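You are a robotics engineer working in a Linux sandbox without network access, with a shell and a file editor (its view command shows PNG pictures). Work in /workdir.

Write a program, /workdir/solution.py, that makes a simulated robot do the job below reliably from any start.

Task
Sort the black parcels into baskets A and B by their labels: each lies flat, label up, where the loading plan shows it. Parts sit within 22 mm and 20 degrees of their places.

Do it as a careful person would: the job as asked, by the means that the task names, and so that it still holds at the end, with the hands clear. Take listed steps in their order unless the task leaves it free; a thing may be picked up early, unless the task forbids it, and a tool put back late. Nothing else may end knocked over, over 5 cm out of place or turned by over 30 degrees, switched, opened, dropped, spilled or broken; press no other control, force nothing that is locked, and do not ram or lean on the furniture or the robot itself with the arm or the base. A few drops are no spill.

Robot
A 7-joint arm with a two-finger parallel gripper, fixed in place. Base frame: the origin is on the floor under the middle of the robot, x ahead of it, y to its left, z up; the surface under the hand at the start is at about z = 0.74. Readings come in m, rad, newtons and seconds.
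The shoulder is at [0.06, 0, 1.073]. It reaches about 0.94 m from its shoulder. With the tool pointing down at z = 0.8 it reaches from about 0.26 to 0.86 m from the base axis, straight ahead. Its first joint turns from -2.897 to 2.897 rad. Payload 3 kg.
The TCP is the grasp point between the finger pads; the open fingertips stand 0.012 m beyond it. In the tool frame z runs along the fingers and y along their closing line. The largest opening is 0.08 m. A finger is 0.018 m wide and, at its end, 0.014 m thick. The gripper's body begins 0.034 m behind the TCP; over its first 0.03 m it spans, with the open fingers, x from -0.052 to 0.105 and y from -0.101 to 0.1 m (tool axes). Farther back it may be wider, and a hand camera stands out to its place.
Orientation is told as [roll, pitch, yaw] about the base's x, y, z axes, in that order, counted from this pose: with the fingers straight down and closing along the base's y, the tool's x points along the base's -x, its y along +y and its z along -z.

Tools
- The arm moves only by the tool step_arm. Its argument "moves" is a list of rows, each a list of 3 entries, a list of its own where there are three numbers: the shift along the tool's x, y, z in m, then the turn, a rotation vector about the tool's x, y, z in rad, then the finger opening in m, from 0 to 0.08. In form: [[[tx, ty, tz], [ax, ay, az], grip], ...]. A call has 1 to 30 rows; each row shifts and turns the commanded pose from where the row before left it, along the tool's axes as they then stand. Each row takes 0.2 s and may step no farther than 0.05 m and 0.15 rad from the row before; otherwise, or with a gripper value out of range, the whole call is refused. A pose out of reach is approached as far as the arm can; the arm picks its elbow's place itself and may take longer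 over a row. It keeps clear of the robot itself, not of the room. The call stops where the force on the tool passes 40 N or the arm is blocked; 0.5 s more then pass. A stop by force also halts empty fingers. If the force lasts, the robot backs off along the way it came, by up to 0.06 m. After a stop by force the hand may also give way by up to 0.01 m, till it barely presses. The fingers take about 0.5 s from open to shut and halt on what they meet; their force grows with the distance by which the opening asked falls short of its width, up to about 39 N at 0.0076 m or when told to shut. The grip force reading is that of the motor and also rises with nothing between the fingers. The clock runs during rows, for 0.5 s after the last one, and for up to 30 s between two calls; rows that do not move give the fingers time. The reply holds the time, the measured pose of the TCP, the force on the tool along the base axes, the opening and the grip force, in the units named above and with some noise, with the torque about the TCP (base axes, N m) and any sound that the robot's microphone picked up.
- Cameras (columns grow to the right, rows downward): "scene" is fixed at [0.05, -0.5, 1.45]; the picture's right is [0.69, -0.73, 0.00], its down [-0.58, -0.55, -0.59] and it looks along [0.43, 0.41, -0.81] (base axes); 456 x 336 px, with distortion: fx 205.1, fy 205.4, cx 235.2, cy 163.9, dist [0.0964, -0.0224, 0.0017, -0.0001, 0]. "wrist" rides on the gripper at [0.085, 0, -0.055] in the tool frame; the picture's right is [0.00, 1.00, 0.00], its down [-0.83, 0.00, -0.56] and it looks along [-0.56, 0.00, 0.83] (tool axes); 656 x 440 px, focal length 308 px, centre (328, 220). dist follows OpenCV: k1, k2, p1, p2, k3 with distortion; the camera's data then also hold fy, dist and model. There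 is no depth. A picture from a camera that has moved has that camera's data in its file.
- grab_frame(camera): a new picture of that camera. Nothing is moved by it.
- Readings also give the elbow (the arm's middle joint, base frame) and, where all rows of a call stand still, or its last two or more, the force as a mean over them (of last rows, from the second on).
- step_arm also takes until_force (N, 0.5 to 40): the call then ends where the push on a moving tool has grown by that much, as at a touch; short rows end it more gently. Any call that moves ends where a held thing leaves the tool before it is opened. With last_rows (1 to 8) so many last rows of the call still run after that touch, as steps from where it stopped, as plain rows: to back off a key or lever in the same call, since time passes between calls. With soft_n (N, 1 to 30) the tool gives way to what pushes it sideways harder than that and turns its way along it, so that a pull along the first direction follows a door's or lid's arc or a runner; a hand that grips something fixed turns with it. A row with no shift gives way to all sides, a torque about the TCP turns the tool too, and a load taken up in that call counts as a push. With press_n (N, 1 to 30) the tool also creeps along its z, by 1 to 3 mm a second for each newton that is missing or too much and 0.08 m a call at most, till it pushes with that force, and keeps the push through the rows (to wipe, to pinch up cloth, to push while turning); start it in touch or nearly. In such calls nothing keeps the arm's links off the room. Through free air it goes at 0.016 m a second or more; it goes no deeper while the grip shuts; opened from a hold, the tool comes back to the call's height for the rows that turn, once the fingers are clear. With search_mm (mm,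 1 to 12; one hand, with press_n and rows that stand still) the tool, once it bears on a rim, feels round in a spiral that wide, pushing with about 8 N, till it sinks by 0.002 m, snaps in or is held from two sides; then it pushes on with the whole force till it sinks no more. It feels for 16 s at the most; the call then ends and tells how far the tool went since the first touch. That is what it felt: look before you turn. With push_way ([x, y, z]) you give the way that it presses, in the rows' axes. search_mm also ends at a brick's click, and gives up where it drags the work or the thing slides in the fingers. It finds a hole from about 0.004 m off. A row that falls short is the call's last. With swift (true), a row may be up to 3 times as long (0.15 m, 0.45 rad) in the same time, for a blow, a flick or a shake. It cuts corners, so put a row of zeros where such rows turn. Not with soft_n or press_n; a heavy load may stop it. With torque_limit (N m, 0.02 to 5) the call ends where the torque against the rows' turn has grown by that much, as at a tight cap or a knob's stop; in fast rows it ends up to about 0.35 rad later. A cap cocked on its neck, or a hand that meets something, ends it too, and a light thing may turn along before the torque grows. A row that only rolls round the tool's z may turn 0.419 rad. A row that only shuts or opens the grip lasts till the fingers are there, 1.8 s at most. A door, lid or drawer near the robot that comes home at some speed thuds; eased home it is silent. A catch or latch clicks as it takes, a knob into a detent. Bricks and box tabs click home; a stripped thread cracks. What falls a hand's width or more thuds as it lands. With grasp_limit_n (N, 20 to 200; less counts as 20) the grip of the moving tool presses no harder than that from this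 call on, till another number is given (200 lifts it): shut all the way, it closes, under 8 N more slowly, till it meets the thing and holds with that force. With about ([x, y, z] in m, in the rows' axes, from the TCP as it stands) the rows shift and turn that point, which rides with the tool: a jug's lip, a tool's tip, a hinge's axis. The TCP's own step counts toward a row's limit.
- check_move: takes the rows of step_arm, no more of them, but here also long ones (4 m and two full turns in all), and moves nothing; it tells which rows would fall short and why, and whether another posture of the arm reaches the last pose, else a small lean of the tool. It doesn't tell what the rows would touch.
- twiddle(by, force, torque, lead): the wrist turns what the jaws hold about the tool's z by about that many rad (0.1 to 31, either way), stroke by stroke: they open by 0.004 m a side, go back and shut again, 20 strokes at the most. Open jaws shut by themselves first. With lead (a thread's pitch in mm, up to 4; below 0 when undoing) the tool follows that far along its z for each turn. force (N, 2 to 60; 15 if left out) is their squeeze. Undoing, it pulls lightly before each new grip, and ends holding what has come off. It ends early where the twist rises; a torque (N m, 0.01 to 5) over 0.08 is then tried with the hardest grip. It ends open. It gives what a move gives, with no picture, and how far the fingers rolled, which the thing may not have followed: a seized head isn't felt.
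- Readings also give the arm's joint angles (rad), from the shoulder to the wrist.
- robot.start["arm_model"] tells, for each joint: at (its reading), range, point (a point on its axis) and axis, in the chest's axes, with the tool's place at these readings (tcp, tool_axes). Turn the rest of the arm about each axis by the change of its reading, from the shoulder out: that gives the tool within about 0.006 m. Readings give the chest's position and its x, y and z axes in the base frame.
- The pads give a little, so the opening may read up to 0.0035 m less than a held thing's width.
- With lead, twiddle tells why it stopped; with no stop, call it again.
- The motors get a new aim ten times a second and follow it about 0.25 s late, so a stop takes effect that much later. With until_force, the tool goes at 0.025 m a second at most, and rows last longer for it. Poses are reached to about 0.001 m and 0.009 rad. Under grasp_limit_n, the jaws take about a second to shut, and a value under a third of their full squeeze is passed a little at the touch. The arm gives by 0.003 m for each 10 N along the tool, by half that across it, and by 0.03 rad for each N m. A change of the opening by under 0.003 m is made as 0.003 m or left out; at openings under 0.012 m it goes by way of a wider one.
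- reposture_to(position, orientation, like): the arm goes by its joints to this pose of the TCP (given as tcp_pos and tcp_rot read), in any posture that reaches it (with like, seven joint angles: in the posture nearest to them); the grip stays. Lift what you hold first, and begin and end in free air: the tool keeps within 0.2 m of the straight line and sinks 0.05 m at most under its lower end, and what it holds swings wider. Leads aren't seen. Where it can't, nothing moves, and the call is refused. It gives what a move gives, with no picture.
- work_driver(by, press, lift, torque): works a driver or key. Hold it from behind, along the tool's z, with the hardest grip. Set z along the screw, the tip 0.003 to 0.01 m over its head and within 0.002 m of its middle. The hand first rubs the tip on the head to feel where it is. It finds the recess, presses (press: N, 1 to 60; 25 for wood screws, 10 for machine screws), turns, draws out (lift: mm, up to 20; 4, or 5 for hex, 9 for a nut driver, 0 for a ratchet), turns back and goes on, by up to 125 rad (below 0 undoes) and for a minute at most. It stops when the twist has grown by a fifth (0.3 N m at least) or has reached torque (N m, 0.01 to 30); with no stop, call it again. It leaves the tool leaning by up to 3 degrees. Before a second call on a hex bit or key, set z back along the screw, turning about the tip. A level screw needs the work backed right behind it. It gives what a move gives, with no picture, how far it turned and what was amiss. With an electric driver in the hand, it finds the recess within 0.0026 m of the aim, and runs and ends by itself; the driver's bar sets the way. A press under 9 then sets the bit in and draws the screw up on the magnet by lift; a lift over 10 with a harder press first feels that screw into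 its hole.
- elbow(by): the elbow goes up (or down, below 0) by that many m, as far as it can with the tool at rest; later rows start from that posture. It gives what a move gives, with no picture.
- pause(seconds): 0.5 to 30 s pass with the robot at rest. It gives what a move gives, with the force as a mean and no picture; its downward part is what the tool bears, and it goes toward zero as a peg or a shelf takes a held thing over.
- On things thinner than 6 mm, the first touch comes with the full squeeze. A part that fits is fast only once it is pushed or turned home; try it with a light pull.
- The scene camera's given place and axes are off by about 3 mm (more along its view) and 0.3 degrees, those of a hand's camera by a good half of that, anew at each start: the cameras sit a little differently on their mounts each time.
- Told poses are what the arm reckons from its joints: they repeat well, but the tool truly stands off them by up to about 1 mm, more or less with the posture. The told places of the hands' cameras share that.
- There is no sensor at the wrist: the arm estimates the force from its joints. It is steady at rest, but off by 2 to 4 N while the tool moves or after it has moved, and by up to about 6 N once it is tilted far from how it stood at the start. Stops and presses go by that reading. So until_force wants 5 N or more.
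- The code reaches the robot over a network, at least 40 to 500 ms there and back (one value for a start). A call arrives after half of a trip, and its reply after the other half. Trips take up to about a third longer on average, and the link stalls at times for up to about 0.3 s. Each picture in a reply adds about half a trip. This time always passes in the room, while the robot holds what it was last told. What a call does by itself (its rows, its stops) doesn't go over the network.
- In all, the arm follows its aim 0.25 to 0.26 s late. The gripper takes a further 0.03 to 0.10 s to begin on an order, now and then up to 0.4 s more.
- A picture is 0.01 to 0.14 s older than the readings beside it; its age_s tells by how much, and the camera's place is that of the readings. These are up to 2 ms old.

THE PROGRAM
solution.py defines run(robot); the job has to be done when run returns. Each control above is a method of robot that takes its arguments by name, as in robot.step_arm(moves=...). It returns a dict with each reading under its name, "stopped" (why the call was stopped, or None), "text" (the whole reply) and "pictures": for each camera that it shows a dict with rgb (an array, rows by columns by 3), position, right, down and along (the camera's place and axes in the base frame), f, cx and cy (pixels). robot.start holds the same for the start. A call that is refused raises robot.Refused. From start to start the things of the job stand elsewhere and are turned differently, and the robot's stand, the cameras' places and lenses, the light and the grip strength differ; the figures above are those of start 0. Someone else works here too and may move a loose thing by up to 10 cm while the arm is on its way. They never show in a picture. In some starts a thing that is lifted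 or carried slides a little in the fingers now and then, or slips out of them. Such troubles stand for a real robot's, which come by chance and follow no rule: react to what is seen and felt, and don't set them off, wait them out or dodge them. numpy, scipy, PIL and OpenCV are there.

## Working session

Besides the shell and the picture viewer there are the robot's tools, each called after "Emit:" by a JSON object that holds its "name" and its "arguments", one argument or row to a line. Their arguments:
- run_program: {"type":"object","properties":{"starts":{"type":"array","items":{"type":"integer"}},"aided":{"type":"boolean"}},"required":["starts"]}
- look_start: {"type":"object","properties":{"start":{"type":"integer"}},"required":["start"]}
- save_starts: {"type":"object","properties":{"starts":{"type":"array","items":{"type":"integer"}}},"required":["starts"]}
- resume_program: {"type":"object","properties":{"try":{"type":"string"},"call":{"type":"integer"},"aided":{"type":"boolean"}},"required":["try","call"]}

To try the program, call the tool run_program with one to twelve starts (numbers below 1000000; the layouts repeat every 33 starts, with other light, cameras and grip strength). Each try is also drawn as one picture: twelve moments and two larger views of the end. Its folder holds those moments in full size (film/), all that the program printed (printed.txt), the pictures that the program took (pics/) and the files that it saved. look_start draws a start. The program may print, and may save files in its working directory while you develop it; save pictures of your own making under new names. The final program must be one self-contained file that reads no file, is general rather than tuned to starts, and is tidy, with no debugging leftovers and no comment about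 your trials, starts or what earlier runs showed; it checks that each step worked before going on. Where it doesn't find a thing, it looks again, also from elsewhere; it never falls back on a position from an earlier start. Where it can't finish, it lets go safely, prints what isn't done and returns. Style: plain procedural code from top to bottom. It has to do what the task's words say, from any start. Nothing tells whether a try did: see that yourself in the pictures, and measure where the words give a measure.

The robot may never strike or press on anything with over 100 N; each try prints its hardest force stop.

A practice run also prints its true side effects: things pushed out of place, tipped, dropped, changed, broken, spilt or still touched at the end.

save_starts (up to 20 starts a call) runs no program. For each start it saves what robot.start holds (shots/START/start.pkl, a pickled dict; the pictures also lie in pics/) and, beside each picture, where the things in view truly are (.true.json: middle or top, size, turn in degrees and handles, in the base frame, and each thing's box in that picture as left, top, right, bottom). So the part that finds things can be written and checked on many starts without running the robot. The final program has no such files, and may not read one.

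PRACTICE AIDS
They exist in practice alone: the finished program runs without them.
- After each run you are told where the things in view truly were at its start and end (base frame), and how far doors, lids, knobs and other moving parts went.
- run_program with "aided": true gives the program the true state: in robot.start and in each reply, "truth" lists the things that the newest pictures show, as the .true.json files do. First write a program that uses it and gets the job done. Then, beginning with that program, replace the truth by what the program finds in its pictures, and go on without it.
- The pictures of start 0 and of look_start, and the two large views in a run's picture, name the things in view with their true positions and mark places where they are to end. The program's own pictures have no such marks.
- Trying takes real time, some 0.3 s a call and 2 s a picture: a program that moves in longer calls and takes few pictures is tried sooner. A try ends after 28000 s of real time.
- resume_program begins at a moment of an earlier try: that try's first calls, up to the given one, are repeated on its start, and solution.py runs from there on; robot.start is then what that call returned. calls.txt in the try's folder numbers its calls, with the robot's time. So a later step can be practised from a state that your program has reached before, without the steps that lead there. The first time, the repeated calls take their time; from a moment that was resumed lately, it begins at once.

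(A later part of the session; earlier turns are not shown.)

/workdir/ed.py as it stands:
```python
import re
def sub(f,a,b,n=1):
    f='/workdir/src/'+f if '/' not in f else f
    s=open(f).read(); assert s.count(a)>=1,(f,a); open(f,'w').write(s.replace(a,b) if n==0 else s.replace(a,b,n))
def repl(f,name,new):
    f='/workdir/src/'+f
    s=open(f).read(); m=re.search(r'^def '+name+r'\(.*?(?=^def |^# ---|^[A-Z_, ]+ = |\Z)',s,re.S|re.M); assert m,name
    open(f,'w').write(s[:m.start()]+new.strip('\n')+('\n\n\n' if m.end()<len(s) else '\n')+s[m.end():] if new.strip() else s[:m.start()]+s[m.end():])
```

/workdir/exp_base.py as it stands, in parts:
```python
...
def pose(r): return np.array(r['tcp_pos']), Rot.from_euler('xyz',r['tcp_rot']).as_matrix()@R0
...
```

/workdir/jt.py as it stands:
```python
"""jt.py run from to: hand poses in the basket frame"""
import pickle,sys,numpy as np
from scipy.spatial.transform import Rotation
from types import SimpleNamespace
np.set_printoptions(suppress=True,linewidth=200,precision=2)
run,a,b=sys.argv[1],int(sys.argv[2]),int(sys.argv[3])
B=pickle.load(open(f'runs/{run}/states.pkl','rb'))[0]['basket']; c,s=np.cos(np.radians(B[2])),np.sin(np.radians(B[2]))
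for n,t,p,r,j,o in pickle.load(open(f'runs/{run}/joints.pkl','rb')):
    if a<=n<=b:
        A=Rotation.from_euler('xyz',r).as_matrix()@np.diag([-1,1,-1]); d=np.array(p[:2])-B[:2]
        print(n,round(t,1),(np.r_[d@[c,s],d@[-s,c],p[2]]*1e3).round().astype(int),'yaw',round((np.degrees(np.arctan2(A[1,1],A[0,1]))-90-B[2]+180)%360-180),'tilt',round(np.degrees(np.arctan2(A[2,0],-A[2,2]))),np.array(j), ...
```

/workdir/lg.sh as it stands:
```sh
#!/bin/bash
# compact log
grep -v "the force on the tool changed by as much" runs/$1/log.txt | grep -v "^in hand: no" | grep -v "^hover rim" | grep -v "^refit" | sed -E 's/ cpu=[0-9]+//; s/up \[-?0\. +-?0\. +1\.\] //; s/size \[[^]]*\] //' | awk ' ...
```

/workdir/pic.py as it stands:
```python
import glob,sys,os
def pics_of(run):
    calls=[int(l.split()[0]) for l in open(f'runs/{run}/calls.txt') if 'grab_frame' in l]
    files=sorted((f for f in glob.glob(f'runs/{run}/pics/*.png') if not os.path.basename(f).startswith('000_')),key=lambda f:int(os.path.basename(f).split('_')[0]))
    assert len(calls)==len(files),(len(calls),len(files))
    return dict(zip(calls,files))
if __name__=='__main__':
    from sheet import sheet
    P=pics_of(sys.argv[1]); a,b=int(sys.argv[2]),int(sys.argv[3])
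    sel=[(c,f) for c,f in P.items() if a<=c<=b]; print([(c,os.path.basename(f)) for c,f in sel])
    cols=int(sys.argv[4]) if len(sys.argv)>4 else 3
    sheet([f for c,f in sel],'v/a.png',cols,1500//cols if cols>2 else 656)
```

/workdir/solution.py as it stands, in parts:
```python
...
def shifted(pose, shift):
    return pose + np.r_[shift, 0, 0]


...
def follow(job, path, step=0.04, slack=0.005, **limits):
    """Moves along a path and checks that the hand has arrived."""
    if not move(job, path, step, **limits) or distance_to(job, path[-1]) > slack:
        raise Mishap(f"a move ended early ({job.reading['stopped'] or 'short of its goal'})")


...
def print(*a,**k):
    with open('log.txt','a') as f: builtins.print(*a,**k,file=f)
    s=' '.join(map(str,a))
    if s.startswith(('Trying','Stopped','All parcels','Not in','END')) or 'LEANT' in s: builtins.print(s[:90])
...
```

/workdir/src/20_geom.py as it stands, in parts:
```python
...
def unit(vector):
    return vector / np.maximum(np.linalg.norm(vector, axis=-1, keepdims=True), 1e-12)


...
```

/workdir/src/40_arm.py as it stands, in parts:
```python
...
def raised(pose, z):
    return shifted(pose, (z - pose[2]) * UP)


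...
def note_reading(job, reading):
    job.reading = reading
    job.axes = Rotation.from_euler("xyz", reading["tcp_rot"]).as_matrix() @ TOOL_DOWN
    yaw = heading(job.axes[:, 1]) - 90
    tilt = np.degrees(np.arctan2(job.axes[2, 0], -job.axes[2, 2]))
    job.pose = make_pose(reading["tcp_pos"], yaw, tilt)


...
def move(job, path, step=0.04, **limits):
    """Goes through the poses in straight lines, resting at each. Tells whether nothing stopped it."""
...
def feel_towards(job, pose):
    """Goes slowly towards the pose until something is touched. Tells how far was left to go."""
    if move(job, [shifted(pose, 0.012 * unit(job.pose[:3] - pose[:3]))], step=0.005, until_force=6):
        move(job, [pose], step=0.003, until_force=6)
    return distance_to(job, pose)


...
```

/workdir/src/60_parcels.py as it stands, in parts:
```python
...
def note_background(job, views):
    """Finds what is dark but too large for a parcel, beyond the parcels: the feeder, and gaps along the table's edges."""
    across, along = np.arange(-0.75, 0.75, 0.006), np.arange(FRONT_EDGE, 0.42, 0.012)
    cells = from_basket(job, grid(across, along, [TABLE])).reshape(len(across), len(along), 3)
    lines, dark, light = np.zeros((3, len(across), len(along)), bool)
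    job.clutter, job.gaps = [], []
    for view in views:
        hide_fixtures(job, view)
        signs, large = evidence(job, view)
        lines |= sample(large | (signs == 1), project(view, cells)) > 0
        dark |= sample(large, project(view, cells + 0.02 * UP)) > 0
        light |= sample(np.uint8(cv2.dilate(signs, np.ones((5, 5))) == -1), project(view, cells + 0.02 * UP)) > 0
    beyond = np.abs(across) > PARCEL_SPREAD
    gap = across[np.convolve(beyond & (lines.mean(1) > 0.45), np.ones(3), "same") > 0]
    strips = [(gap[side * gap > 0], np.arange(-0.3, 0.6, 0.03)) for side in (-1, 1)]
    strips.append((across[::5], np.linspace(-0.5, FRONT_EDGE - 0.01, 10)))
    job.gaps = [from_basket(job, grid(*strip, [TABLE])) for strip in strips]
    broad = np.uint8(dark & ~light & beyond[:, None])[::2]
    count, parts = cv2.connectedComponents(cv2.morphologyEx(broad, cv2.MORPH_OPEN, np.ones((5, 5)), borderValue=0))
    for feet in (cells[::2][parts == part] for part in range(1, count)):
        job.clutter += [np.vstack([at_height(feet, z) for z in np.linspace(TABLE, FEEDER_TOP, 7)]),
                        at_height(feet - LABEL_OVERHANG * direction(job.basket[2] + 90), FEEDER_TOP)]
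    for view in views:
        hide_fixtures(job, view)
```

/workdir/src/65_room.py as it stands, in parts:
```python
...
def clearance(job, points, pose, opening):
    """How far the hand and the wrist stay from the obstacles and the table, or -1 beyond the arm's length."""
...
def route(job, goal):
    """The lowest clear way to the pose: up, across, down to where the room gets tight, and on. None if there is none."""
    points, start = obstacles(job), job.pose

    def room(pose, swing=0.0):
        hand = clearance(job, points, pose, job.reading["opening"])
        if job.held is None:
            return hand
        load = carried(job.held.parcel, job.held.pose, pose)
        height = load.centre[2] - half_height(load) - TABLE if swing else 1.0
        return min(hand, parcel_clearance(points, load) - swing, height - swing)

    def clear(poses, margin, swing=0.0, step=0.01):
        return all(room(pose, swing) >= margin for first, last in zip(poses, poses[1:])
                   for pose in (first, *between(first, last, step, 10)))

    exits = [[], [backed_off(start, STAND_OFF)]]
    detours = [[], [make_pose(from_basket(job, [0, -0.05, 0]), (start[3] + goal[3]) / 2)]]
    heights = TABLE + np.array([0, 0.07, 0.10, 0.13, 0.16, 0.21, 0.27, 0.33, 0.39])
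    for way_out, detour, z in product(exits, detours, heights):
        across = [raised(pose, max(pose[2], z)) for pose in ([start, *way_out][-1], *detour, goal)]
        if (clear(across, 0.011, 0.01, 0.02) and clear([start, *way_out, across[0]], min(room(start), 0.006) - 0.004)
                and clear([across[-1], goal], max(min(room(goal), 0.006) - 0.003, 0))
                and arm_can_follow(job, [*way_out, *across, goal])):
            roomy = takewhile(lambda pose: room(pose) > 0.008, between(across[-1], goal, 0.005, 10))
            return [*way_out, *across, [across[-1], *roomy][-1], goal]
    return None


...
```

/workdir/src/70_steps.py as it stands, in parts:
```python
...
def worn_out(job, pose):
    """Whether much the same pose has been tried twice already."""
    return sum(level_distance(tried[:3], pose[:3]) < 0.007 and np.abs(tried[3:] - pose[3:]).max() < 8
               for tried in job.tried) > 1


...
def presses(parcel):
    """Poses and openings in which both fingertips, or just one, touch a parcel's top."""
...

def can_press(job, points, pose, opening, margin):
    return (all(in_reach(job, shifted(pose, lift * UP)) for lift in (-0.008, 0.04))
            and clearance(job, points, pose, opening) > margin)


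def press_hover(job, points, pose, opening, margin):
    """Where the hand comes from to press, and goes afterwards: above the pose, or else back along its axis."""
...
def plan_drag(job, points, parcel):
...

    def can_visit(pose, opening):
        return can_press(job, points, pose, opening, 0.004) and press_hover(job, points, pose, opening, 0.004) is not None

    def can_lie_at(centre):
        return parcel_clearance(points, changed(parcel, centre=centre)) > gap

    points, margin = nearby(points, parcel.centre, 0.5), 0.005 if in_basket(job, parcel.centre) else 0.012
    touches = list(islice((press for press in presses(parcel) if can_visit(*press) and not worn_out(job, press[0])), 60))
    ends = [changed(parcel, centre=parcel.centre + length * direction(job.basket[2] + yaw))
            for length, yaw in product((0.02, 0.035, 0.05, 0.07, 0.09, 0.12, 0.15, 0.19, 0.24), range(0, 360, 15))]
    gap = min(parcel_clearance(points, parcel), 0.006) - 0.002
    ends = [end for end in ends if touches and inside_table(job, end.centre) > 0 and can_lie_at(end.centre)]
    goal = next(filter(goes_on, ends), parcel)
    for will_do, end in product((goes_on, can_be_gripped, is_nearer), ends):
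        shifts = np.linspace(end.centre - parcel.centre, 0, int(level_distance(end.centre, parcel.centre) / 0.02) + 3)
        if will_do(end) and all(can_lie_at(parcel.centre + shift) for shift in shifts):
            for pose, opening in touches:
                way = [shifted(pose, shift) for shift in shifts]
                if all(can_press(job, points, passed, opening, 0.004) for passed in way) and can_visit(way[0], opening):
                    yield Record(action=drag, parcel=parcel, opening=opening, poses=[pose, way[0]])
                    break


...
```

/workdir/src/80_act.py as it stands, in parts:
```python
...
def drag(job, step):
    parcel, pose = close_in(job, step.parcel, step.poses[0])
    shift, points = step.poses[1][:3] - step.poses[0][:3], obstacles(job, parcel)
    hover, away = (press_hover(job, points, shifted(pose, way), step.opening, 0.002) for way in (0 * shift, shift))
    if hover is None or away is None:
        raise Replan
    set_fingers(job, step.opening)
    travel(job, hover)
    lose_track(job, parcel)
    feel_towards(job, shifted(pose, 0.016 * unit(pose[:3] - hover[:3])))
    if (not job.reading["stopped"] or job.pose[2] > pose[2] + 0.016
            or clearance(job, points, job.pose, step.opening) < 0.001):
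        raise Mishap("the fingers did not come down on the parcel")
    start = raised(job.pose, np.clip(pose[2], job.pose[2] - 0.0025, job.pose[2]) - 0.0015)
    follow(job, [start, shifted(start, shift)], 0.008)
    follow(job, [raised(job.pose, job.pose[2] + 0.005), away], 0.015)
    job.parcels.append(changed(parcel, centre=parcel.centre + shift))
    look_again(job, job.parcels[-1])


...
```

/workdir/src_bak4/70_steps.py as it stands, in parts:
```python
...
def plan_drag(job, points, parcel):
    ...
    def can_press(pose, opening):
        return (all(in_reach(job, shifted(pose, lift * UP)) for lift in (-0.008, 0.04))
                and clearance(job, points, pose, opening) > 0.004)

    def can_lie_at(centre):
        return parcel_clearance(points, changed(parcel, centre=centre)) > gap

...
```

Emit:
{"name": "run_program", "arguments": {
  "starts": [69,77,78,83]
}}

```text
start 69: the program ran to its end; ended at 1468 s after 885 calls; force stops 0; side effects: none; picture: runs/023_start69/film.png
truly, at the start (base frame, m): route parcel middle [0.748, 0.073, 0.752], turned 97.0 degrees; route parcel middle [0.14, 0.541, 0.756], turned -39.0 degrees; route parcel middle [0.604, 0.105, 0.753], turned 17.0 degrees; route parcel middle [0.063, 0.752, 0.754], turned 65.0 degrees; route parcel middle [0.633, -0.06, 0.751], turned -107.0 degrees; route parcel middle [0.248, 0.728, 0.755], turned 1.0 degrees; route parcel middle [0.769, 0.301, 0.757], turned 38.0 degrees; route parcel middle [-0.007, 0.558, 0.755], turned 3.0 degrees; route parcel middle [0.05, 0.464, 0.754], turned -5.0 degrees; route parcel middle [0.689, 0.21, 0.75], turned 52.0 degrees; route parcel middle [0.087, 0.654, 0.753], turned 80.0 degrees; route parcel middle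 [0.197, 0.626, 0.755], turned -73.0 degrees; route parcel middle [0.535, 0.033, 0.752], turned 122.0 degrees; double basket middle [0.375, 0.332, 0.785], turned -45.0 degrees; loading plan middle [0.631, 0.585, 0.873], turned -46.0 degrees
truly, at the end (base frame, m): route parcel middle [0.325, 0.52, 0.755], turned -45.0 degrees; route parcel middle [0.39, 0.454, 0.759], turned -45.0 degrees; route parcel middle [0.286, 0.483, 0.756], turned -45.0 degrees; route parcel middle [0.341, 0.405, 0.757], turned -45.0 degrees; route parcel middle [0.236, 0.434, 0.754], turned -45.0 degrees; route parcel middle [0.29, 0.354, 0.758], turned -44.0 degrees; route parcel middle [0.185, 0.382, 0.76], turned -45.0 degrees; route parcel middle [0.496, 0.345, 0.758], turned -45.0 degrees; route parcel middle [0.563, 0.281, 0.757], turned -44.0 degrees; route parcel middle [0.445, 0.295, 0.754], turned -45.0 degrees; route parcel middle [0.513, 0.231, 0.756], turned -45.0 degrees; route parcel middle [0.398, 0.249, 0.759], turned -45.0 degrees; route parcel middle [0.466, 0.181, 0.755], turned -45.0 degrees; double basket middle [0.375, 0.332, 0.785], turned -45.0 degrees; loading plan middle [0.631, 0.585, 0.873], turned -46.0 degrees
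truly, parts that move: brown mailer right inner wall turns from 90 (shut) to 0 (open) degrees: 0 at the start, 0 to 0 on the way, 0 at the end
Trying again: a parcel is not where it was.
Trying again: a move ended early (stopped in row 4: the held thing left the tool; the comm
Trying again: a move ended early (stopped in row 13: the held thing left the tool; the com
Trying again: a move ended early (stopped in row 9: the held thing left the tool; the comm
Trying again: the parcel is no longer held as it was.
Trying again: a move ended early (stopped in row 5: the held thing left the tool; the comm
Trying again: the parcel is no longer held as it was.
END # 885 n 13 worst [13.2  0.9]
All parcels are in their places.

start 77: the program ran to its end; ended at 1771 s after 1135 calls; force stops 1, the hardest at 40 N; side effects: none; picture: runs/023_start77/film.png
truly, at the start (base frame, m): 
truly, at the end (base frame, m): route parcel middle [0.545, 0.04, 0.755], turned -90.0 degrees; route parcel middle [0.546, -0.058, 0.759], turned -90.0 degrees; route parcel middle [0.476, 0.04, 0.756], turned -90.0 degrees; route parcel middle [0.475, -0.056, 0.757], turned -90.0 degrees; route parcel middle [0.408, 0.04, 0.754], turned -90.0 degrees; route parcel middle [0.404, -0.057, 0.758], turned -89.0 degrees; route parcel middle [0.352, 0.038, 0.76], turned -90.0 degrees; route parcel middle [0.544, -0.204, 0.758], turned -90.0 degrees; route parcel middle [0.545, -0.297, 0.757], turned -89.0 degrees; route parcel middle [0.492, -0.205, 0.754], turned -90.0 degrees; route parcel middle [0.491, -0.301, 0.756], turned -89.0 degrees; route parcel middle [0.423, -0.208, 0.759], turned -90.0 degrees; route parcel middle [0.424, -0.302, 0.755], turned -89.0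 degrees; double basket middle [0.45, -0.13, 0.785], turned -90.0 degrees; loading plan middle [0.782, -0.167, 0.873], turned -85.0 degrees
truly, parts that move: brown mailer right inner wall turns from 90 (shut) to 0 (open) degrees: 0 at the start, 0 to 0 on the way, 0 at the end
Trying again: a move ended early (stopped in row 5: the held thing left the tool; the comm
Trying again: a move ended early (stopped in row 5: the held thing left the tool; the comm
Trying again: a move ended early (stopped in row 5: the held thing left the tool; the comm
Trying again: a move ended early (stopped in row 18: the held thing left the tool; the com
Trying again: a move ended early (stopped in row 23: the held thing left the tool; the com
Trying again: the parcel is no longer held as it was.
Trying again: a move ended early (stopped in row 5: the force on the tool passed its limit
Trying again: a move ended early (stopped in row 19: the held thing left the tool; the com
Trying again: a move ended early (stopped in row 10: the held thing left the tool; the com
Trying again: a move ended early (stopped in row 11: the held thing left the tool; the com
END # 1135 n 13 worst [13.6  1.5]
All parcels are in their places.

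start 78: the program ran to its end; ended at 1263 s after 745 calls; force stops 0; side effects: none; picture: runs/023_start78/film.png
truly, at the start (base frame, m): 
truly, at the end (base frame, m): route parcel middle [0.289, 0.556, 0.755], turned -45.0 degrees; route parcel middle [0.354, 0.487, 0.759], turned -44.0 degrees; route parcel middle [0.239, 0.506, 0.756], turned -45.0 degrees; route parcel middle [0.305, 0.439, 0.757], turned -45.0 degrees; route parcel middle [0.189, 0.459, 0.754], turned -45.0 degrees; route parcel middle [0.254, 0.391, 0.758], turned -44.0 degrees; route parcel middle [0.152, 0.418, 0.76], turned -45.0 degrees; route parcel middle [0.46, 0.381, 0.758], turned -45.0 degrees; route parcel middle [0.528, 0.314, 0.757], turned -44.0 degrees; route parcel middle [0.421, 0.345, 0.754], turned -45.0 degrees; route parcel middle [0.488, 0.278, 0.756], turned -44.0 degrees; route parcel middle [0.372, 0.296, 0.759], turned -45.0 degrees; route parcel middle [0.436, 0.231, 0.755], turned -45.0 degrees; double basket middle [0.34, 0.368, 0.785], turned -45.0 degrees; loading plan middle [0.613, 0.544, 0.873], turned -51.0 degrees
truly, parts that move: brown mailer right inner wall turns from 90 (shut) to 0 (open) degrees: 0 at the start, 0 to 0 on the way, 0 at the end
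END # 745 n 13 worst [11.2  1. ]
All parcels are in their places.

start 83: the program ran to its end; ended at 1529 s after 937 calls; force stops 0; side effects: none; picture: runs/023_start83/film.png
truly, at the start (base frame, m): route parcel middle [0.725, 0.187, 0.752], turned -34.0 degrees; route parcel middle [0.099, 0.573, 0.756], turned -158.0 degrees; route parcel middle [0.604, 0.162, 0.753], turned 43.0 degrees; route parcel middle [0.105, 0.764, 0.754], turned -129.0 degrees; route parcel middle [0.564, 0.013, 0.751], turned -85.0 degrees; route parcel middle [0.274, 0.774, 0.755], turned -124.0 degrees; route parcel middle [0.765, 0.381, 0.757], turned 133.0 degrees; route parcel middle [-0.083, 0.632, 0.755], turned -57.0 degrees; route parcel middle [0.028, 0.484, 0.754], turned -11.0 degrees; route parcel middle [0.653, 0.072, 0.75], turned 48.0 degrees; route parcel middle [0.029, 0.628, 0.753], turned 40.0 degrees; route parcel middle [0.148, 0.687, 0.755], turned -78.0 degrees; route parcel middle [0.486, 0.08, 0.752], turned 55.0 degrees; double basket middle [0.339, 0.368, 0.785], turned -45.0 degrees; loading plan middle [0.524, 0.63, 0.873], turned -57.0 degrees
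truly, at the end (base frame, m): route parcel middle [0.287, 0.554, 0.755], turned -45.0 degrees; route parcel middle [0.354, 0.488, 0.759], turned -45.0 degrees; route parcel middle [0.248, 0.517, 0.756], turned -45.0 degrees; route parcel middle [0.315, 0.448, 0.757], turned -45.0 degrees; route parcel middle [0.201, 0.469, 0.754], turned -45.0 degrees; route parcel middle [0.267, 0.401, 0.758], turned -45.0 degrees; route parcel middle [0.151, 0.418, 0.76], turned -45.0 degrees; route parcel middle [0.46, 0.382, 0.758], turned -45.0 degrees; route parcel middle [0.528, 0.315, 0.757], turned -44.0 degrees; route parcel middle [0.412, 0.332, 0.754], turned -45.0 degrees; route parcel middle [0.49, 0.276, 0.756], turned -43.0 degrees; route parcel middle [0.365, 0.285, 0.759], turned -45.0 degrees; route parcel middle [0.441, 0.228, 0.755], turned -45.0 degrees; double basket middle [0.339, 0.368, 0.785], turned -45.0 degrees; loading plan middle [0.524, 0.63, 0.873], turned -57.0 degrees
truly, parts that move: brown mailer right inner wall turns from 90 (shut) to 0 (open) degrees: 0 at the start, 0 to 0 on the way, 0 at the end
Trying again: a move ended early (stopped in row 5: the held thing left the tool; the comm
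Trying again: a move ended early (stopped in row 6: the held thing left the tool; the comm
Trying again: a move ended early (stopped in row 9: the held thing left the tool; the comm
END # 937 n 13 worst [10.   1.4]
All parcels are in their places.
```

```bash
cd /workdir && ./lg.sh 023_start77 230 | grep -v " push " | sed -n 1,200p | grep -n -B14 -A12 "passed its limit at"; grep -c tight runs/023_*/log.txt; grep -h tight runs/023_*/log.txt | sort | uniq -c | sort -k3 -n | tail -20
```

```text
33-== #435 t=658 n=13 stow B4 [-349.  -26.  754.] yaw 10 | [(-349, -26, 756, 10, 0), (170, 27, 759, 0, 0)]
34-unwind [ 0.83 -0.44 -1.44  2.06 -0.12  1.36  1.06] [-0.53 -0.03 -0.22  2.05  0.27  1.4   0.73]
35-== #475 t=724 n=13 carry None [280.   8. 752.] yaw 84 up [ 0.  0. -1.] | [(280, 8, 759, -6, 35), (-350, -25, 759, 114, 35)]
36-   #486 stopped: stopped in row 23: the held thing left the tool; the commanded pose is now the measured one [0.4225, 0.2197, 0.9024] [0.3, 0.3, -0.4]
37-Trying again: a move ended early (stopped in row 23: the held thing left the tool; the commanded pose is now the measured one).
38-Trying again: the parcel is no longer held as it was.
39-   merits 0.65 0.59 blob [-353.  -27.  754.] [ 0.  0. -1.] [66. 37. 27.] 3.0 0.92
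40-== #523 t=798 n=13 carry None [-353.  -27.  754.] yaw -153 up [ 0.  0. -1.] | [(-369, -35, 759, -153, 45), (-397, -45, 790, -123, -45)]
41-   drift 4.2
42-unwind [-1.14  0.96  1.75  2.17 -0.17  1.4  -1.69] [ 0.58 -0.04 -0.25  2.13  0.58  1.59 -2.38]
43-== #547 t=840 n=13 carry None [-400.  -53.  773.] yaw -97 up [ 1.  0. -0.] | [(-403, -58, 790, 56, -45), (-365, -33, 759, -154, 45)]
44-== #569 t=880 n=13 drag None [-271. -146.  755.] yaw -110 up [ 0.  0. -1.] | [(-277, -144, 786, 165, 32), (-422, -105, 786, 165, 32)]
45-replan
46-== #574 t=888 n=13 drag None [-271. -154.  756.] yaw -112 up [ 0.  0. -1.] | [(-277, -153, 786, 165, 32), (-422, -114, 786, 165, 32)]
47:   #582 stopped: stopped in row 5: the force on the tool passed its limit at 40 N (the readings are from after the stop); the commanded pose is now the measured one [0.2987, 0.1506, 0.7863] [-0.2, -0.1, -0.5]
48:Trying again: a move ended early (stopped in row 5: the force on the tool passed its limit at 40 N (the readings are from after the stop); the commanded pose is now the measured one).
49-   merits 0.55 0.56 blob [-276. -149.  762.] [0. 1. 0.] [76. 44. 31.] 3.0 0.9
50-== #595 t=921 n=13 drag None [-276. -149.  762.] yaw 71 up [0. 1. 0.] | [(-282, -147, 799, 165, 32), (-427, -108, 799, 165, 32)]
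51-   merits 0.79 0.69 blob [-276. -147.  755.] [ 0.  0. -1.] [75. 44. 31.] 3.0 0.8
52-== #620 t=964 n=13 drag None [-276. -147.  755.] yaw -111 up [ 0.  0. -1.] | [(-282, -147, 786, 180, 32), (-427, -108, 786, 180, 32)]
53-   merits 0.88 0.81 blob [-276. -148.  755.] [ 0.  0. -1.] [75. 44. 31.] 3.0 0.86
54-== #644 t=1009 n=13 drag None [-276. -148.  755.] yaw 70 up [ 0.  0. -1.] | [(-283, -148, 786, 180, 32), (-428, -110, 786, 180, 32)]
55-   merits 0.75 0.65 blob [-275. -149.  755.] [ 0.  0. -1.] [74. 44. 31.] 3.0 0.81
56-== #668 t=1054 n=13 drag None [-275. -149.  755.] yaw -110 up [ 0.  0. -1.] | [(-283, -146, 786, 165, 46), (-428, -108, 786, 165, 46)]
57-   #683 short: row 10, 11, 12, 13 (row 10: the arm would meet the robot's body; short by 0.004 m and 0.157 rad; another postu
58-== #685 t=1088 n=13 carry None [-423. -110.  755.] yaw -110 up [ 0.  0. -1.] | [(-430, -130, 759, -110, 45), (-449, -97, 799, -110, -45)]
59-unwind [-1.3   0.55  2.5   2.5  -0.8   1.26 -1.18] [ 0.92 -0.45  0.19  2.54 -0.41  1.02 -1.48]
60-   #708 short: row 4, 5, 6, 7 (row 4: the arm would meet the robot's body; short by 0.008 m and 0.14 rad; another posture of 
runs/023_start69/log.txt:0
runs/023_start77/log.txt:0
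runs/023_start78/log.txt:0
runs/023_start83/log.txt:0
```

```bash
cd /workdir && grep -A60 "== #574" runs/023_start77/log.txt | cut -c1-230 | head -50; python3 jt.py 023_start77 574 686 | cut -c1-60 | tr '\n' ';' | sed 's/;/\n/g' | awk '{printf "%s | ", substr($0,1,48)} NR%3==0{print ""}'; python3 pic.py 023_start77 575 682 4
```

```text
== #574 t=888 cpu=69 n=13 drag None [-271. -154.  756.] yaw -112 up [ 0.  0. -1.] size [76. 44. 31.] | [(-277, -153, 786, 165, 32), (-422, -114, 786, 165, 32)]
refit [ 2.6 -1.1 -0.2] 10.3 [-0.1 -0.3 -0.5] [0.83 0.9  0.8  0.86]
   #582 stopped: stopped in row 5: the force on the tool passed its limit at 40 N (the readings are from after the stop); the commanded pose is now the measured one [0.2987, 0.1506, 0.7863] [-0.2, -0.1, -0.5]
Trying again: a move ended early (stopped in row 5: the force on the tool passed its limit at 40 N (the readings are from after the stop); the commanded pose is now the measured one).
   merits 0.55 0.56 blob [-276. -149.  762.] [0. 1. 0.] [76. 44. 31.] 3.0 0.9
== #595 t=921 cpu=75 n=13 drag None [-276. -149.  762.] yaw 71 up [0. 1. 0.] size [76. 44. 31.] | [(-282, -147, 799, 165, 32), (-427, -108, 799, 165, 32)]
refit [-0.3 -3.6  0.2] 5.2 [-0.   0.3  2.7] [0.44 0.47 0.96 0.94]
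   merits 0.79 0.69 blob [-276. -147.  755.] [ 0.  0. -1.] [75. 44. 31.] 3.0 0.8
== #620 t=964 cpu=81 n=13 drag None [-276. -147.  755.] yaw -111 up [ 0.  0. -1.] size [75. 44. 31.] | [(-282, -147, 786, 180, 32), (-427, -108, 786, 180, 32)]
refit [-5.3 -2.2  0.1] 2.2 [ 1.2 -1.4  0.2] [0.62 0.73 0.66 0.87]
   merits 0.88 0.81 blob [-276. -148.  755.] [ 0.  0. -1.] [75. 44. 31.] 3.0 0.86
== #644 t=1009 cpu=86 n=13 drag None [-276. -148.  755.] yaw 70 up [ 0.  0. -1.] size [75. 44. 31.] | [(-283, -148, 786, 180, 32), (-428, -110, 786, 180, 32)]
refit [-4.7 -1.9  0. ] 1.7 [ 1.6 -2.8  0.1] [0.66 0.77 0.69 0.92]
   merits 0.75 0.65 blob [-275. -149.  755.] [ 0.  0. -1.] [74. 44. 31.] 3.0 0.81
== #668 t=1054 cpu=92 n=13 drag None [-275. -149.  755.] yaw -110 up [ 0.  0. -1.] size [74. 44. 31.] | [(-283, -146, 786, 165, 46), (-428, -108, 786, 165, 46)]
refit [-4.5 -2.9  0. ] 0.4 [1.8 0.3 0.1] [0.55 0.66 0.69 0.93]
refit [ 4.4  6.5 -0.1] 0.2 [-1.5 -0.3 -0.1] [0.6  1.   0.53 0.9 ]
   #683 short: row 10, 11, 12, 13 (row 10: the arm would meet the robot's body; short by 0.004 m and 0.157 rad; another postu
== #685 t=1088 cpu=94 n=13 carry None [-423. -110.  755.] yaw -110 up [ 0.  0. -1.] size [75. 44. 31.] | [(-430, -130, 759, -110, 45), (-449, -97, 799, -110, -45)]
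refit [ 0.9 -0.1 -0.2] 0.1 [ 0.7 -0.3 -0.4] [0.99 1.01 0.86 0.87]
refit [-0.6 -0.9  0.8] 10.4 [ 1.7 -0.3 -0.7] [0.38 0.41 0.74 0.79]
unwind [-1.3   0.55  2.5   2.5  -0.8   1.26 -1.18] [ 0.92 -0.45  0.19  2.54 -0.41  1.02 -1.48]
   #708 short: row 4, 5, 6, 7 (row 4: the arm would meet the robot's body; short by 0.008 m and 0.14 rad; another posture of 
   #709 short: row 4, 5, 6, 7 (row 4: the arm would meet the robot's body; short by 0.008 m and 0.14 rad; another posture of 
== #710 t=1128 cpu=96 n=13 carry None [-450. -101.  777.] yaw -129 up [ 1. -0. -0.] size [75. 44. 31.] | [(-451, -104, 799, -111, 60), (-458, -145, 759, 69, -30)]
refit [-1.2 -0.   0.4] 7.1 [ 0.7 -0.2 -8.8] [0.26 0.4  0.39 0.69]
unwind [ 2.86  0.44 -1.64  2.75 -0.19  0.42  1.74] [ 2.86  0.44 -1.64  2.75 -0.19  0.42  1.74]
unwind [ 2.53  0.47 -2.06  2.22  0.69  1.56  0.56] [ 0.99 -0.22 -0.35  2.26  0.3   1.33  0.91]
== #736 t=1172 cpu=97 n=13 stow A2 [-448. -127.  755.] yaw 68 up [0. 0. 1.] size [76. 44. 31.] | [(-448, -127, 756, 68, 0), (-75, 27, 759, 0, 0)]
in hand: no label
hover rim [-0.2 -2.7 -1.2] 0.95
== #761 t=1205 cpu=99 n=13 push A2 [-74.  25. 758.] yaw 0 up [0. 0. 1.] size [76. 44. 31.] | [(-76, -27, 759, 0, 0), (-76, 27, 759, 0, 0), (-76, -2, 759, 0, 0), (-76, 27, 759, 0, 0)]
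== #778 t=1233 cpu=100 n=13 stow A6 [-289.  274.  755.] yaw 133 up [0. 0. 1.] size [78. 35. 30.] | [(-289, 274, 756, 133, 0), (-75, -26, 759, 0, 0)]
in hand: no label
hover rim [1.1 5.6 2.1] 0.67
== #804 t=1274 cpu=102 n=13 push A6 [-74. -27. 758.] yaw 0 up [0. 0. 1.] size [78. 35. 30.] | [(-76, 13, 759, 0, 0), (-76, -10, 759, 0, 0)]
== #817 t=1295 cpu=103 n=13 stow A4 [-390.  119.  754.] yaw 64 up [0. 0. 1.] size [87. 40. 27.] | [(-390, 119, 756, 64, 0), (-75, 27, 759, 0, 0)]
in hand: no label
hover rim [-0.1 -3.  -1.1] 0.95
unwind [ 2.1   0.54 -2.48  2.46  0.68  1.39  0.87] [-0.35 -0.43  0.04  2.49  0.42  1.23  1.09]
== #844 t=1339 cpu=106 n=13 drag B6 [338. -87. 752.] yaw 92 up [0. 0. 1.] size [81. 43. 25.] | [(338, -87, 777, 150, 0), (358, -87, 777, 150, 0)]
== #858 t=1361 cpu=108 n=13 stow B6 [358. -87. 753.] yaw 92 up [0. 0. 1.] size [81. 43. 25.] | [(358, -87, 756, 92, 0), (170, -26, 759, 0, 0)]
   #869 stopped: stopped in row 19: the held thing left the tool; the commanded pose is now the measured one [0.4233, -0.3011, 0.8786] [-1.3, 0.0, -1.3]
Trying again: a move ended early (stopped in row 19: the held thing left the tool; the commanded pose is now the measured one).
== #893 t=1410 cpu=114 n=13 drag A1 [394. 290. 752.] yaw -171 up [0. 0. 1.] size [84. 42. 25.] | [(392, 284, 779, 75, -32), (329, 220, 779, 75, -32)]
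== #908 t=1435 cpu=116 n=13 stow A1 [330. 227. 752.] yaw -170 up [0. 0. 1.] size [84. 42. 25.] | [(330, 227, 756, 10, 0), (-170, 26, 759, -180, 0)]
in hand [-0.9 -0.8 -0.4] 0.2
hover rim [ 0.2  1.7 -0.1] 0.94
== #934 t=1475 cpu=118 n=13 push A1 [-169.   26.  755.] yaw 0 up [0. 0. 1.] size [84. 42. 24.] | [(-169, -27, 759, -180, 0), (-169, 27, 759, -180, 0), (-169, -2, 759, -180, 0), (-169, 27, 759, -180, 0)]
== #951 t=1502 cpu=119 n=13 stow A3 [-350.  -26.  753.] yaw -153 up [0. 0. 1.] size [66. 37. 26.] | [(-350, -26, 756, 27, 0), (-169, 26, 759, -180, 0)]
576 893.2 [-304  -98  906] yaw -60 tilt -18 [ 1. | 578 897.5 [-304  -99  906] yaw -60 tilt -18 [ 1. | 580 903.0 [-277 -152  816] yaw 175 tilt 32 [ 0.4 | 
581 905.2 [-276 -151  788] yaw 175 tilt 32 [ 0.4 | 582 906.7 [-281 -151  786] yaw 175 tilt 32 [ 0.4 | 583 907.5 [-281 -151  786] yaw 175 tilt 32 [ 0.4 | 
584 909.6 [-300 -149  859] yaw 175 tilt 32 [ 0.5 | 585 910.9 [-300 -149  859] yaw 175 tilt 32 [ 0.5 | 587 914.8 [-240  -75  943] yaw -118 tilt -16 [ 0 | 
590 917.2 [-255  -69  942] yaw -108 tilt -16 [ 0 | 593 921.1 [-324 -103  952] yaw -48 tilt -9 [ 1.0 | 597 928.7 [-263 -107  871] yaw -105 tilt -25 [ 0 | 
599 932.6 [-263 -107  871] yaw -105 tilt -25 [ 0 | 601 937.1 [-279 -148  840] yaw 170 tilt 32 [ 0.7 | 602 938.1 [-279 -148  829] yaw 170 tilt 32 [ 0.7 | 
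603 940.4 [-278 -149  794] yaw 170 tilt 32 [ 0.7 | 604 942.0 [-278 -149  786] yaw 170 tilt 32 [ 0.7 | 605 947.1 [-424 -110  785] yaw 170 tilt 32 [ 0.7 | 
606 948.9 [-423 -111  828] yaw 170 tilt 32 [ 0.7 | 607 950.2 [-423 -111  828] yaw 170 tilt 32 [ 0.7 | 609 952.3 [-471 -101  917] yaw 170 tilt 25 [ 0.7 | 
612 955.6 [-426 -115  962] yaw -155 tilt 12 [ 0. | 615 959.8 [-422 -103  962] yaw 130 tilt 12 [ 0.6 | 618 964.1 [-411 -103  962] yaw 55 tilt 12 [ 0.58 | 
622 975.5 [-289  -85  910] yaw -111 tilt -15 [ 1 | 623 977.0 [-276  -83  905] yaw -90 tilt -18 [ 1. | 625 980.9 [-276  -83  905] yaw -90 tilt -18 [ 1. | 
627 985.4 [-279 -154  817] yaw -178 tilt 32 [ 0. | 628 987.5 [-280 -153  788] yaw -178 tilt 32 [ 0. | 629 992.6 [-425 -115  784] yaw -178 tilt 32 [ 0. | 
630 994.3 [-425 -115  816] yaw -178 tilt 32 [ 0. | 631 995.6 [-425 -115  816] yaw -178 tilt 32 [ 0. | 633 997.7 [-473 -117  910] yaw -178 tilt 25 [ 0. | 
636 1000.6 [-427 -119  962] yaw -154 tilt 12 [ 0 | 639 1004.9 [-424 -107  961] yaw 130 tilt 12 [ 0. | 642 1009.2 [-413 -107  961] yaw 56 tilt 12 [ 0.4 | 
646 1020.4 [-290  -86  910] yaw -110 tilt -15 [  | 647 1021.9 [-277  -84  905] yaw -90 tilt -18 [ 0 | 649 1026.0 [-277  -84  905] yaw -90 tilt -18 [ 0 | 
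651 1030.5 [-280 -154  816] yaw -178 tilt 32 [ 0 | 652 1032.7 [-280 -154  787] yaw -178 tilt 32 [ 0 | 653 1037.8 [-424 -115  784] yaw -178 tilt 32 [ 0 | 
654 1039.5 [-425 -116  816] yaw -178 tilt 32 [ 0 | 655 1040.8 [-426 -116  816] yaw -178 tilt 32 [ 0 | 657 1042.9 [-474 -116  910] yaw -179 tilt 25 [ 0 | 
660 1045.7 [-429 -119  961] yaw -154 tilt 12 [ 0 | 663 1050.0 [-425 -108  962] yaw 131 tilt 12 [ 0. | 666 1054.2 [-414 -107  961] yaw 56 tilt 12 [ 0.3 | 
670 1065.7 [-263  -88  907] yaw -112 tilt -17 [  | 671 1066.7 [-257  -86  906] yaw -105 tilt -18 [  | 673 1070.9 [-257  -87  906] yaw -105 tilt -18 [  | 
675 1075.6 [-280 -152  815] yaw 165 tilt 46 [ 0. | 676 1077.8 [-280 -152  787] yaw 165 tilt 46 [ 0. | 677 1082.8 [-426 -114  787] yaw 165 tilt 46 [ 0. | 
678 1084.5 [-425 -113  814] yaw 166 tilt 46 [ 0. | 679 1085.8 [-424 -113  813] yaw 165 tilt 46 [ 0. | 681 1087.9 [-470 -102  911] yaw 166 tilt 25 [ 0. | 
[(577, '631_wrist.png'), (588, '643_wrist.png'), (591, '646_wrist.png'), (594, '649_wrist.png'), (598, '653_wrist.png'), (610, '666_wrist.png'), (613, '669_wrist.png'), (616, '672_wrist.png'), (619, '675_wrist.png'), (624, '680_wrist.png'), (634, '690_wrist.png'), (637, '693_wrist.png'), (640, '697_wrist.png'), (643, '700_wrist.png'), (648, '705_wrist.png'), (658, '715_wrist.png'), (661, '718_wrist.png'), (664, '721_wrist.png'), (667, '724_wrist.png'), (672, '730_wrist.png'), (682, '740_wrist.png')]
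```

View /workdir/v/a.png

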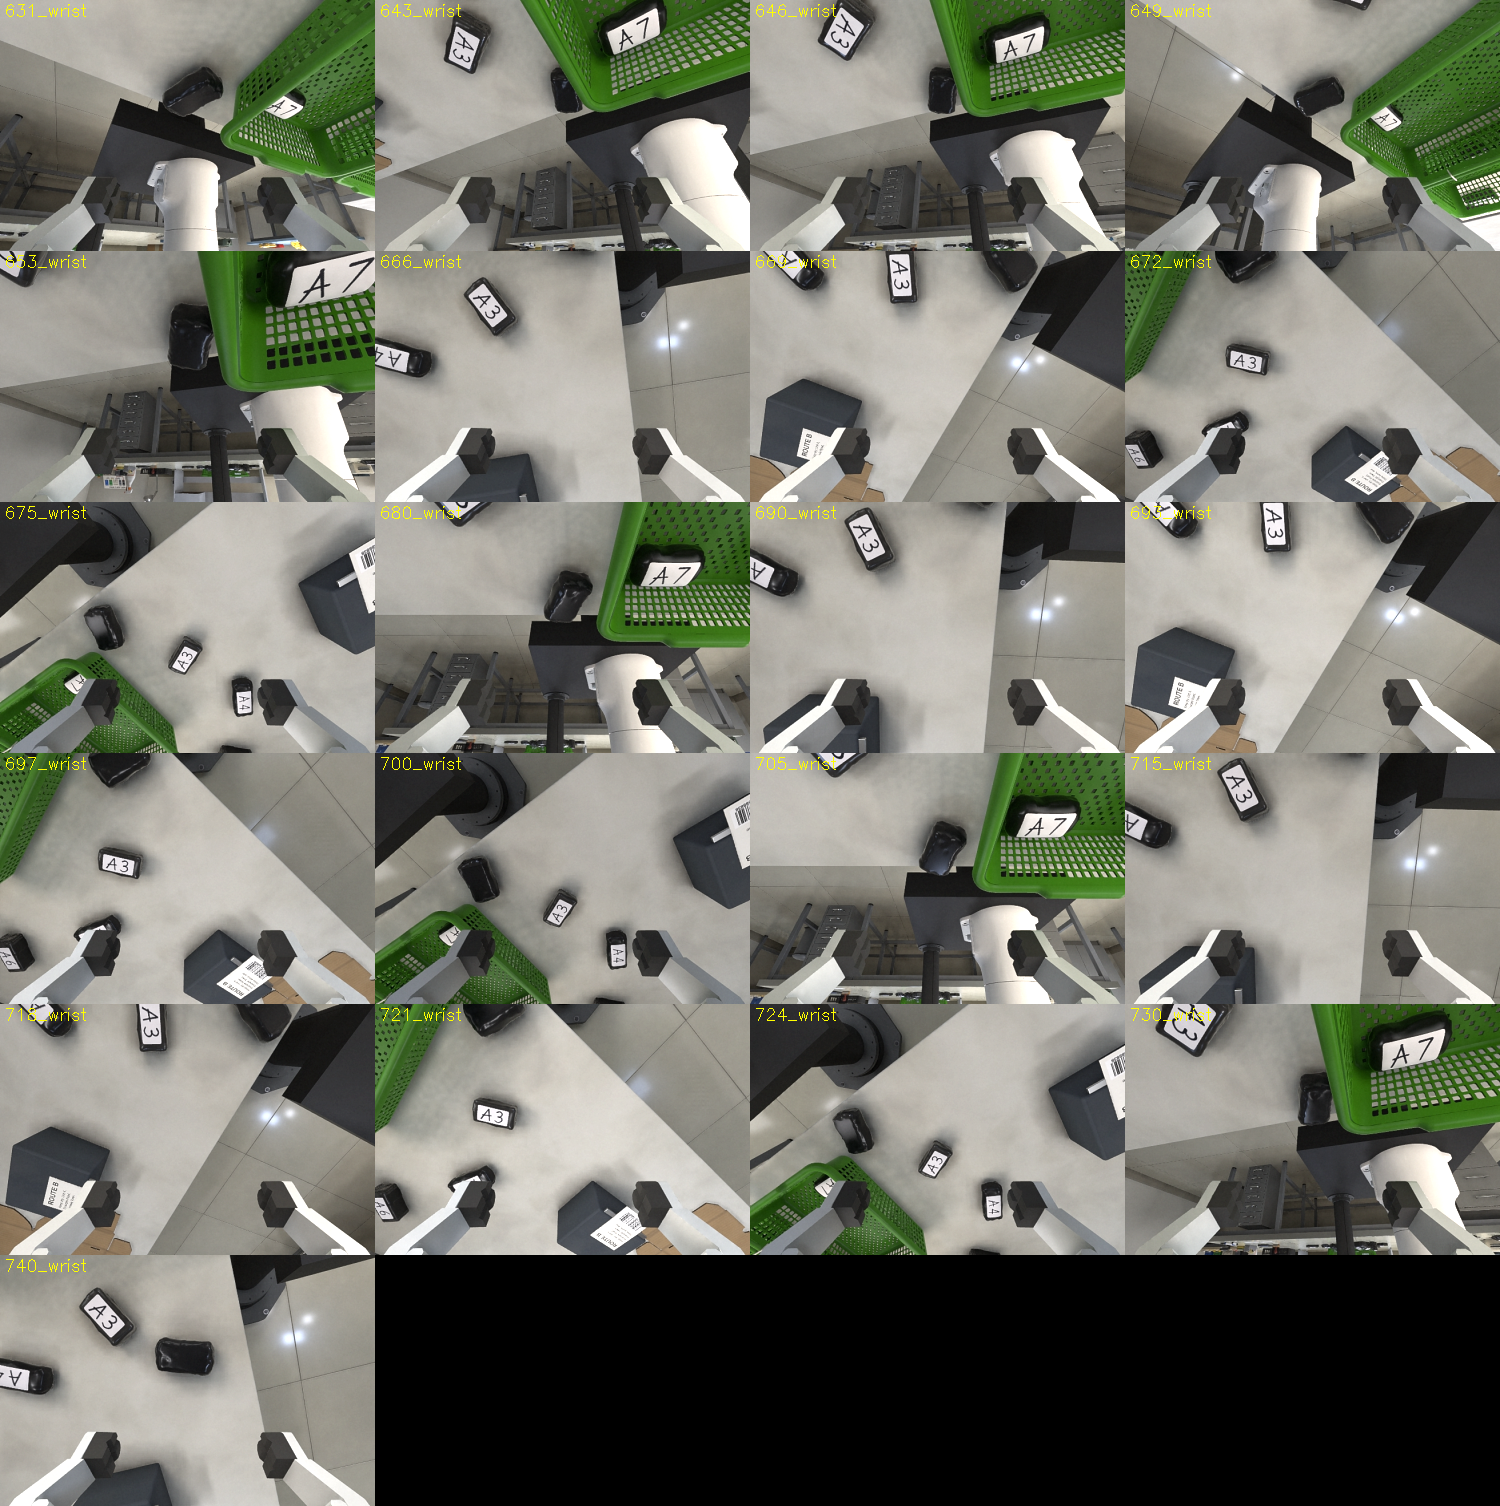

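```bash
cd /workdir && cat src/10_head.py src/20_geom.py src/40_arm.py > solution.py && cat >> solution.py <<'E'
def run(robot):
    np.set_printoptions(suppress=True,precision=1,linewidth=200)
    job=Record(robot=robot,opening=0.0); note_reading(job,robot.start)
    def show(s):
        r=job.reading; print(s,(np.array(r['tcp_pos'])*1e3).round(1),r['contact_force'],r['wrist_torque'],r['opening'],(r['stopped'] or '')[:40])
    show('start'); p0=job.pose.copy()
    feel_towards(job,raised(p0,.771)); show('touch')
    p=raised(job.pose,.7845); move(job,[p],.008); show('press')
    d=unit(np.array([.039,.145,0]))
    for k in range(1,9):
        rows=[[(job.axes.T@d*.004).tolist(),[0,0,0],0.0]]
        note_reading(job,robot.step_arm(moves=rows)); show(f'drag {k}')
    robot.grab_frame(camera='wrist'); robot.grab_frame(camera='scene')
E
```

```text
(no output)
```

Emit:
{"name": "resume_program", "arguments": {
  "try": "023_start77",
  "call": 627
}}

```text
start 77: the program ran to its end; ended at 996 s after 12 calls; force stops 2, the hardest at 40 N; side effects: none; picture: runs/024_start77/film.png
truly, at the start (base frame, m): 
truly, at the end (base frame, m): route parcel middle [0.741, -0.524, 0.752], turned 100.0 degrees; route parcel middle [0.313, 0.144, 0.756], turned -21.0 degrees; route parcel middle [0.423, 0.22, 0.753], turned 117.0 degrees; route parcel middle [0.568, 0.26, 0.754], turned -26.0 degrees; route parcel middle [0.33, -0.573, 0.751], turned -41.0 degrees; route parcel middle [0.725, 0.159, 0.755], turned 43.0 degrees; route parcel middle [0.352, 0.038, 0.76], turned -90.0 degrees; route parcel middle [0.544, -0.204, 0.758], turned -90.0 degrees; route parcel middle [0.545, -0.297, 0.757], turned -89.0 degrees; route parcel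 middle [0.492, -0.205, 0.754], turned -90.0 degrees; route parcel middle [0.49, -0.301, 0.756], turned -89.0 degrees; route parcel middle [0.423, -0.208, 0.759], turned -90.0 degrees; route parcel middle [0.363, -0.467, 0.752], turned 2.0 degrees; double basket middle [0.45, -0.13, 0.785], turned -90.0 degrees; route label middle [0.43, 0.5, 0.815], turned -90.0 degrees; label feeder middle [0.471, 0.5, 0.777], turned -90.0 degrees
truly, parts that move: brown mailer right inner wall turns from 90 (shut) to 0 (open) degrees: 0 at the start, 0 to 0 on the way, 0 at the end
start [295.4 148.7 816.6] [1.7, 0.9, -0.7] [-0.13, 0.04, -0.14] 0.0 
touch [295.7 148.8 788.2] [-0.6, 1.5, -0.4] [-0.3, -0.15, -0.15] 0.0 stopped in row 8: the force on the tool 
press [297.  150.6 787.9] [-0.7, 2.0, 8.3] [-0.08, -0.16, -0.18] 0.0 
drag 1 [296.9 152.7 786.4] [0.3, 0.4, -1.7] [-0.27, 0.07, -0.12] 0.004 stopped in row 1: the force on the tool 
drag 2 [298.2 156.7 786.5] [0.1, -0.1, -1.8] [-0.15, -0.15, -0.21] 0.0 
drag 3 [299.  160.5 786.3] [0.1, -1.7, -0.8] [0.16, -0.12, -0.16] 0.0 
drag 4 [300.  164.5 786.5] [-0.1, -1.5, -1.5] [-0.02, -0.25, -0.16] 0.0 
drag 5 [301.  168.2 786.3] [0.1, -0.6, -1.8] [-0.16, -0.21, -0.06] 0.0 
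drag 6 [301.8 171.7 786.4] [-0.2, -1.0, -1.2] [-0.01, -0.22, -0.15] 0.0 
drag 7 [303.2 176.2 786.4] [-0.3, -0.9, -0.9] [0.09, -0.21, -0.03] 0.0 
drag 8 [304.4 180.  786.4] [-0.4, -0.6, -1.3] [-0.13, -0.07, -0.12] 0.0
```

```bash
cd /workdir && python3 - <<'E'
from ed import *
sub('80_act.py','follow(job, [start, shifted(start, shift)], 0.008)','follow(job, [start, shifted(start, shift)], 0.005, until_force=25)')
sub('60_parcels.py','"""Finds what is dark but too large for a parcel, beyond the parcels: the feeder, and gaps along the table\'s edges."""','"""Finds what is dark but too large for a parcel, out at the sides: the feeder, and gaps along the table."""')
sub('65_room.py','"""The lowest clear way to the pose: up, across, down to where the room gets tight, and on. None if there is none."""','"""The lowest clear way to the pose, or None: up, across, down to where the room gets tight, and on."""')
sub('70_steps.py','''        return can_press(job, points, pose, opening, 0.004) and press_hover(job, points, pose, opening, 0.004) is not None
''','''        return can_press(job, points, pose, opening) and press_hover(job, points, pose, opening, 0.004) is not None
''')
sub('70_steps.py','def can_press(job, points, pose, opening, margin):','def can_press(job, points, pose, opening):')
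sub('70_steps.py','''            and clearance(job, points, pose, opening) > margin)


def press_hover''','''            and clearance(job, points, pose, opening) > 0.004)


def press_hover''')
sub('70_steps.py','can_press(job, points, passed, opening, 0.004)','can_press(job, points, passed, opening)')
sub('70_steps.py','''    touches = list(islice((press for press in presses(parcel) if can_visit(*press) and not worn_out(job, press[0])), 60))
''','''    touches = (press for press in presses(parcel) if can_visit(*press) and not worn_out(job, press[0]))
    touches = list(islice(touches, 60))
''')
E
./build.sh final; awk 'length>120{print FNR": "$0}' solution.py; ./build.sh dev; (OMP_NUM_THREADS=1 nohup python3 t_rand.py n 0 54 > v/rand_n.txt 2>&1 &)
```

```text
1893 solution.py
1956 solution.py
```

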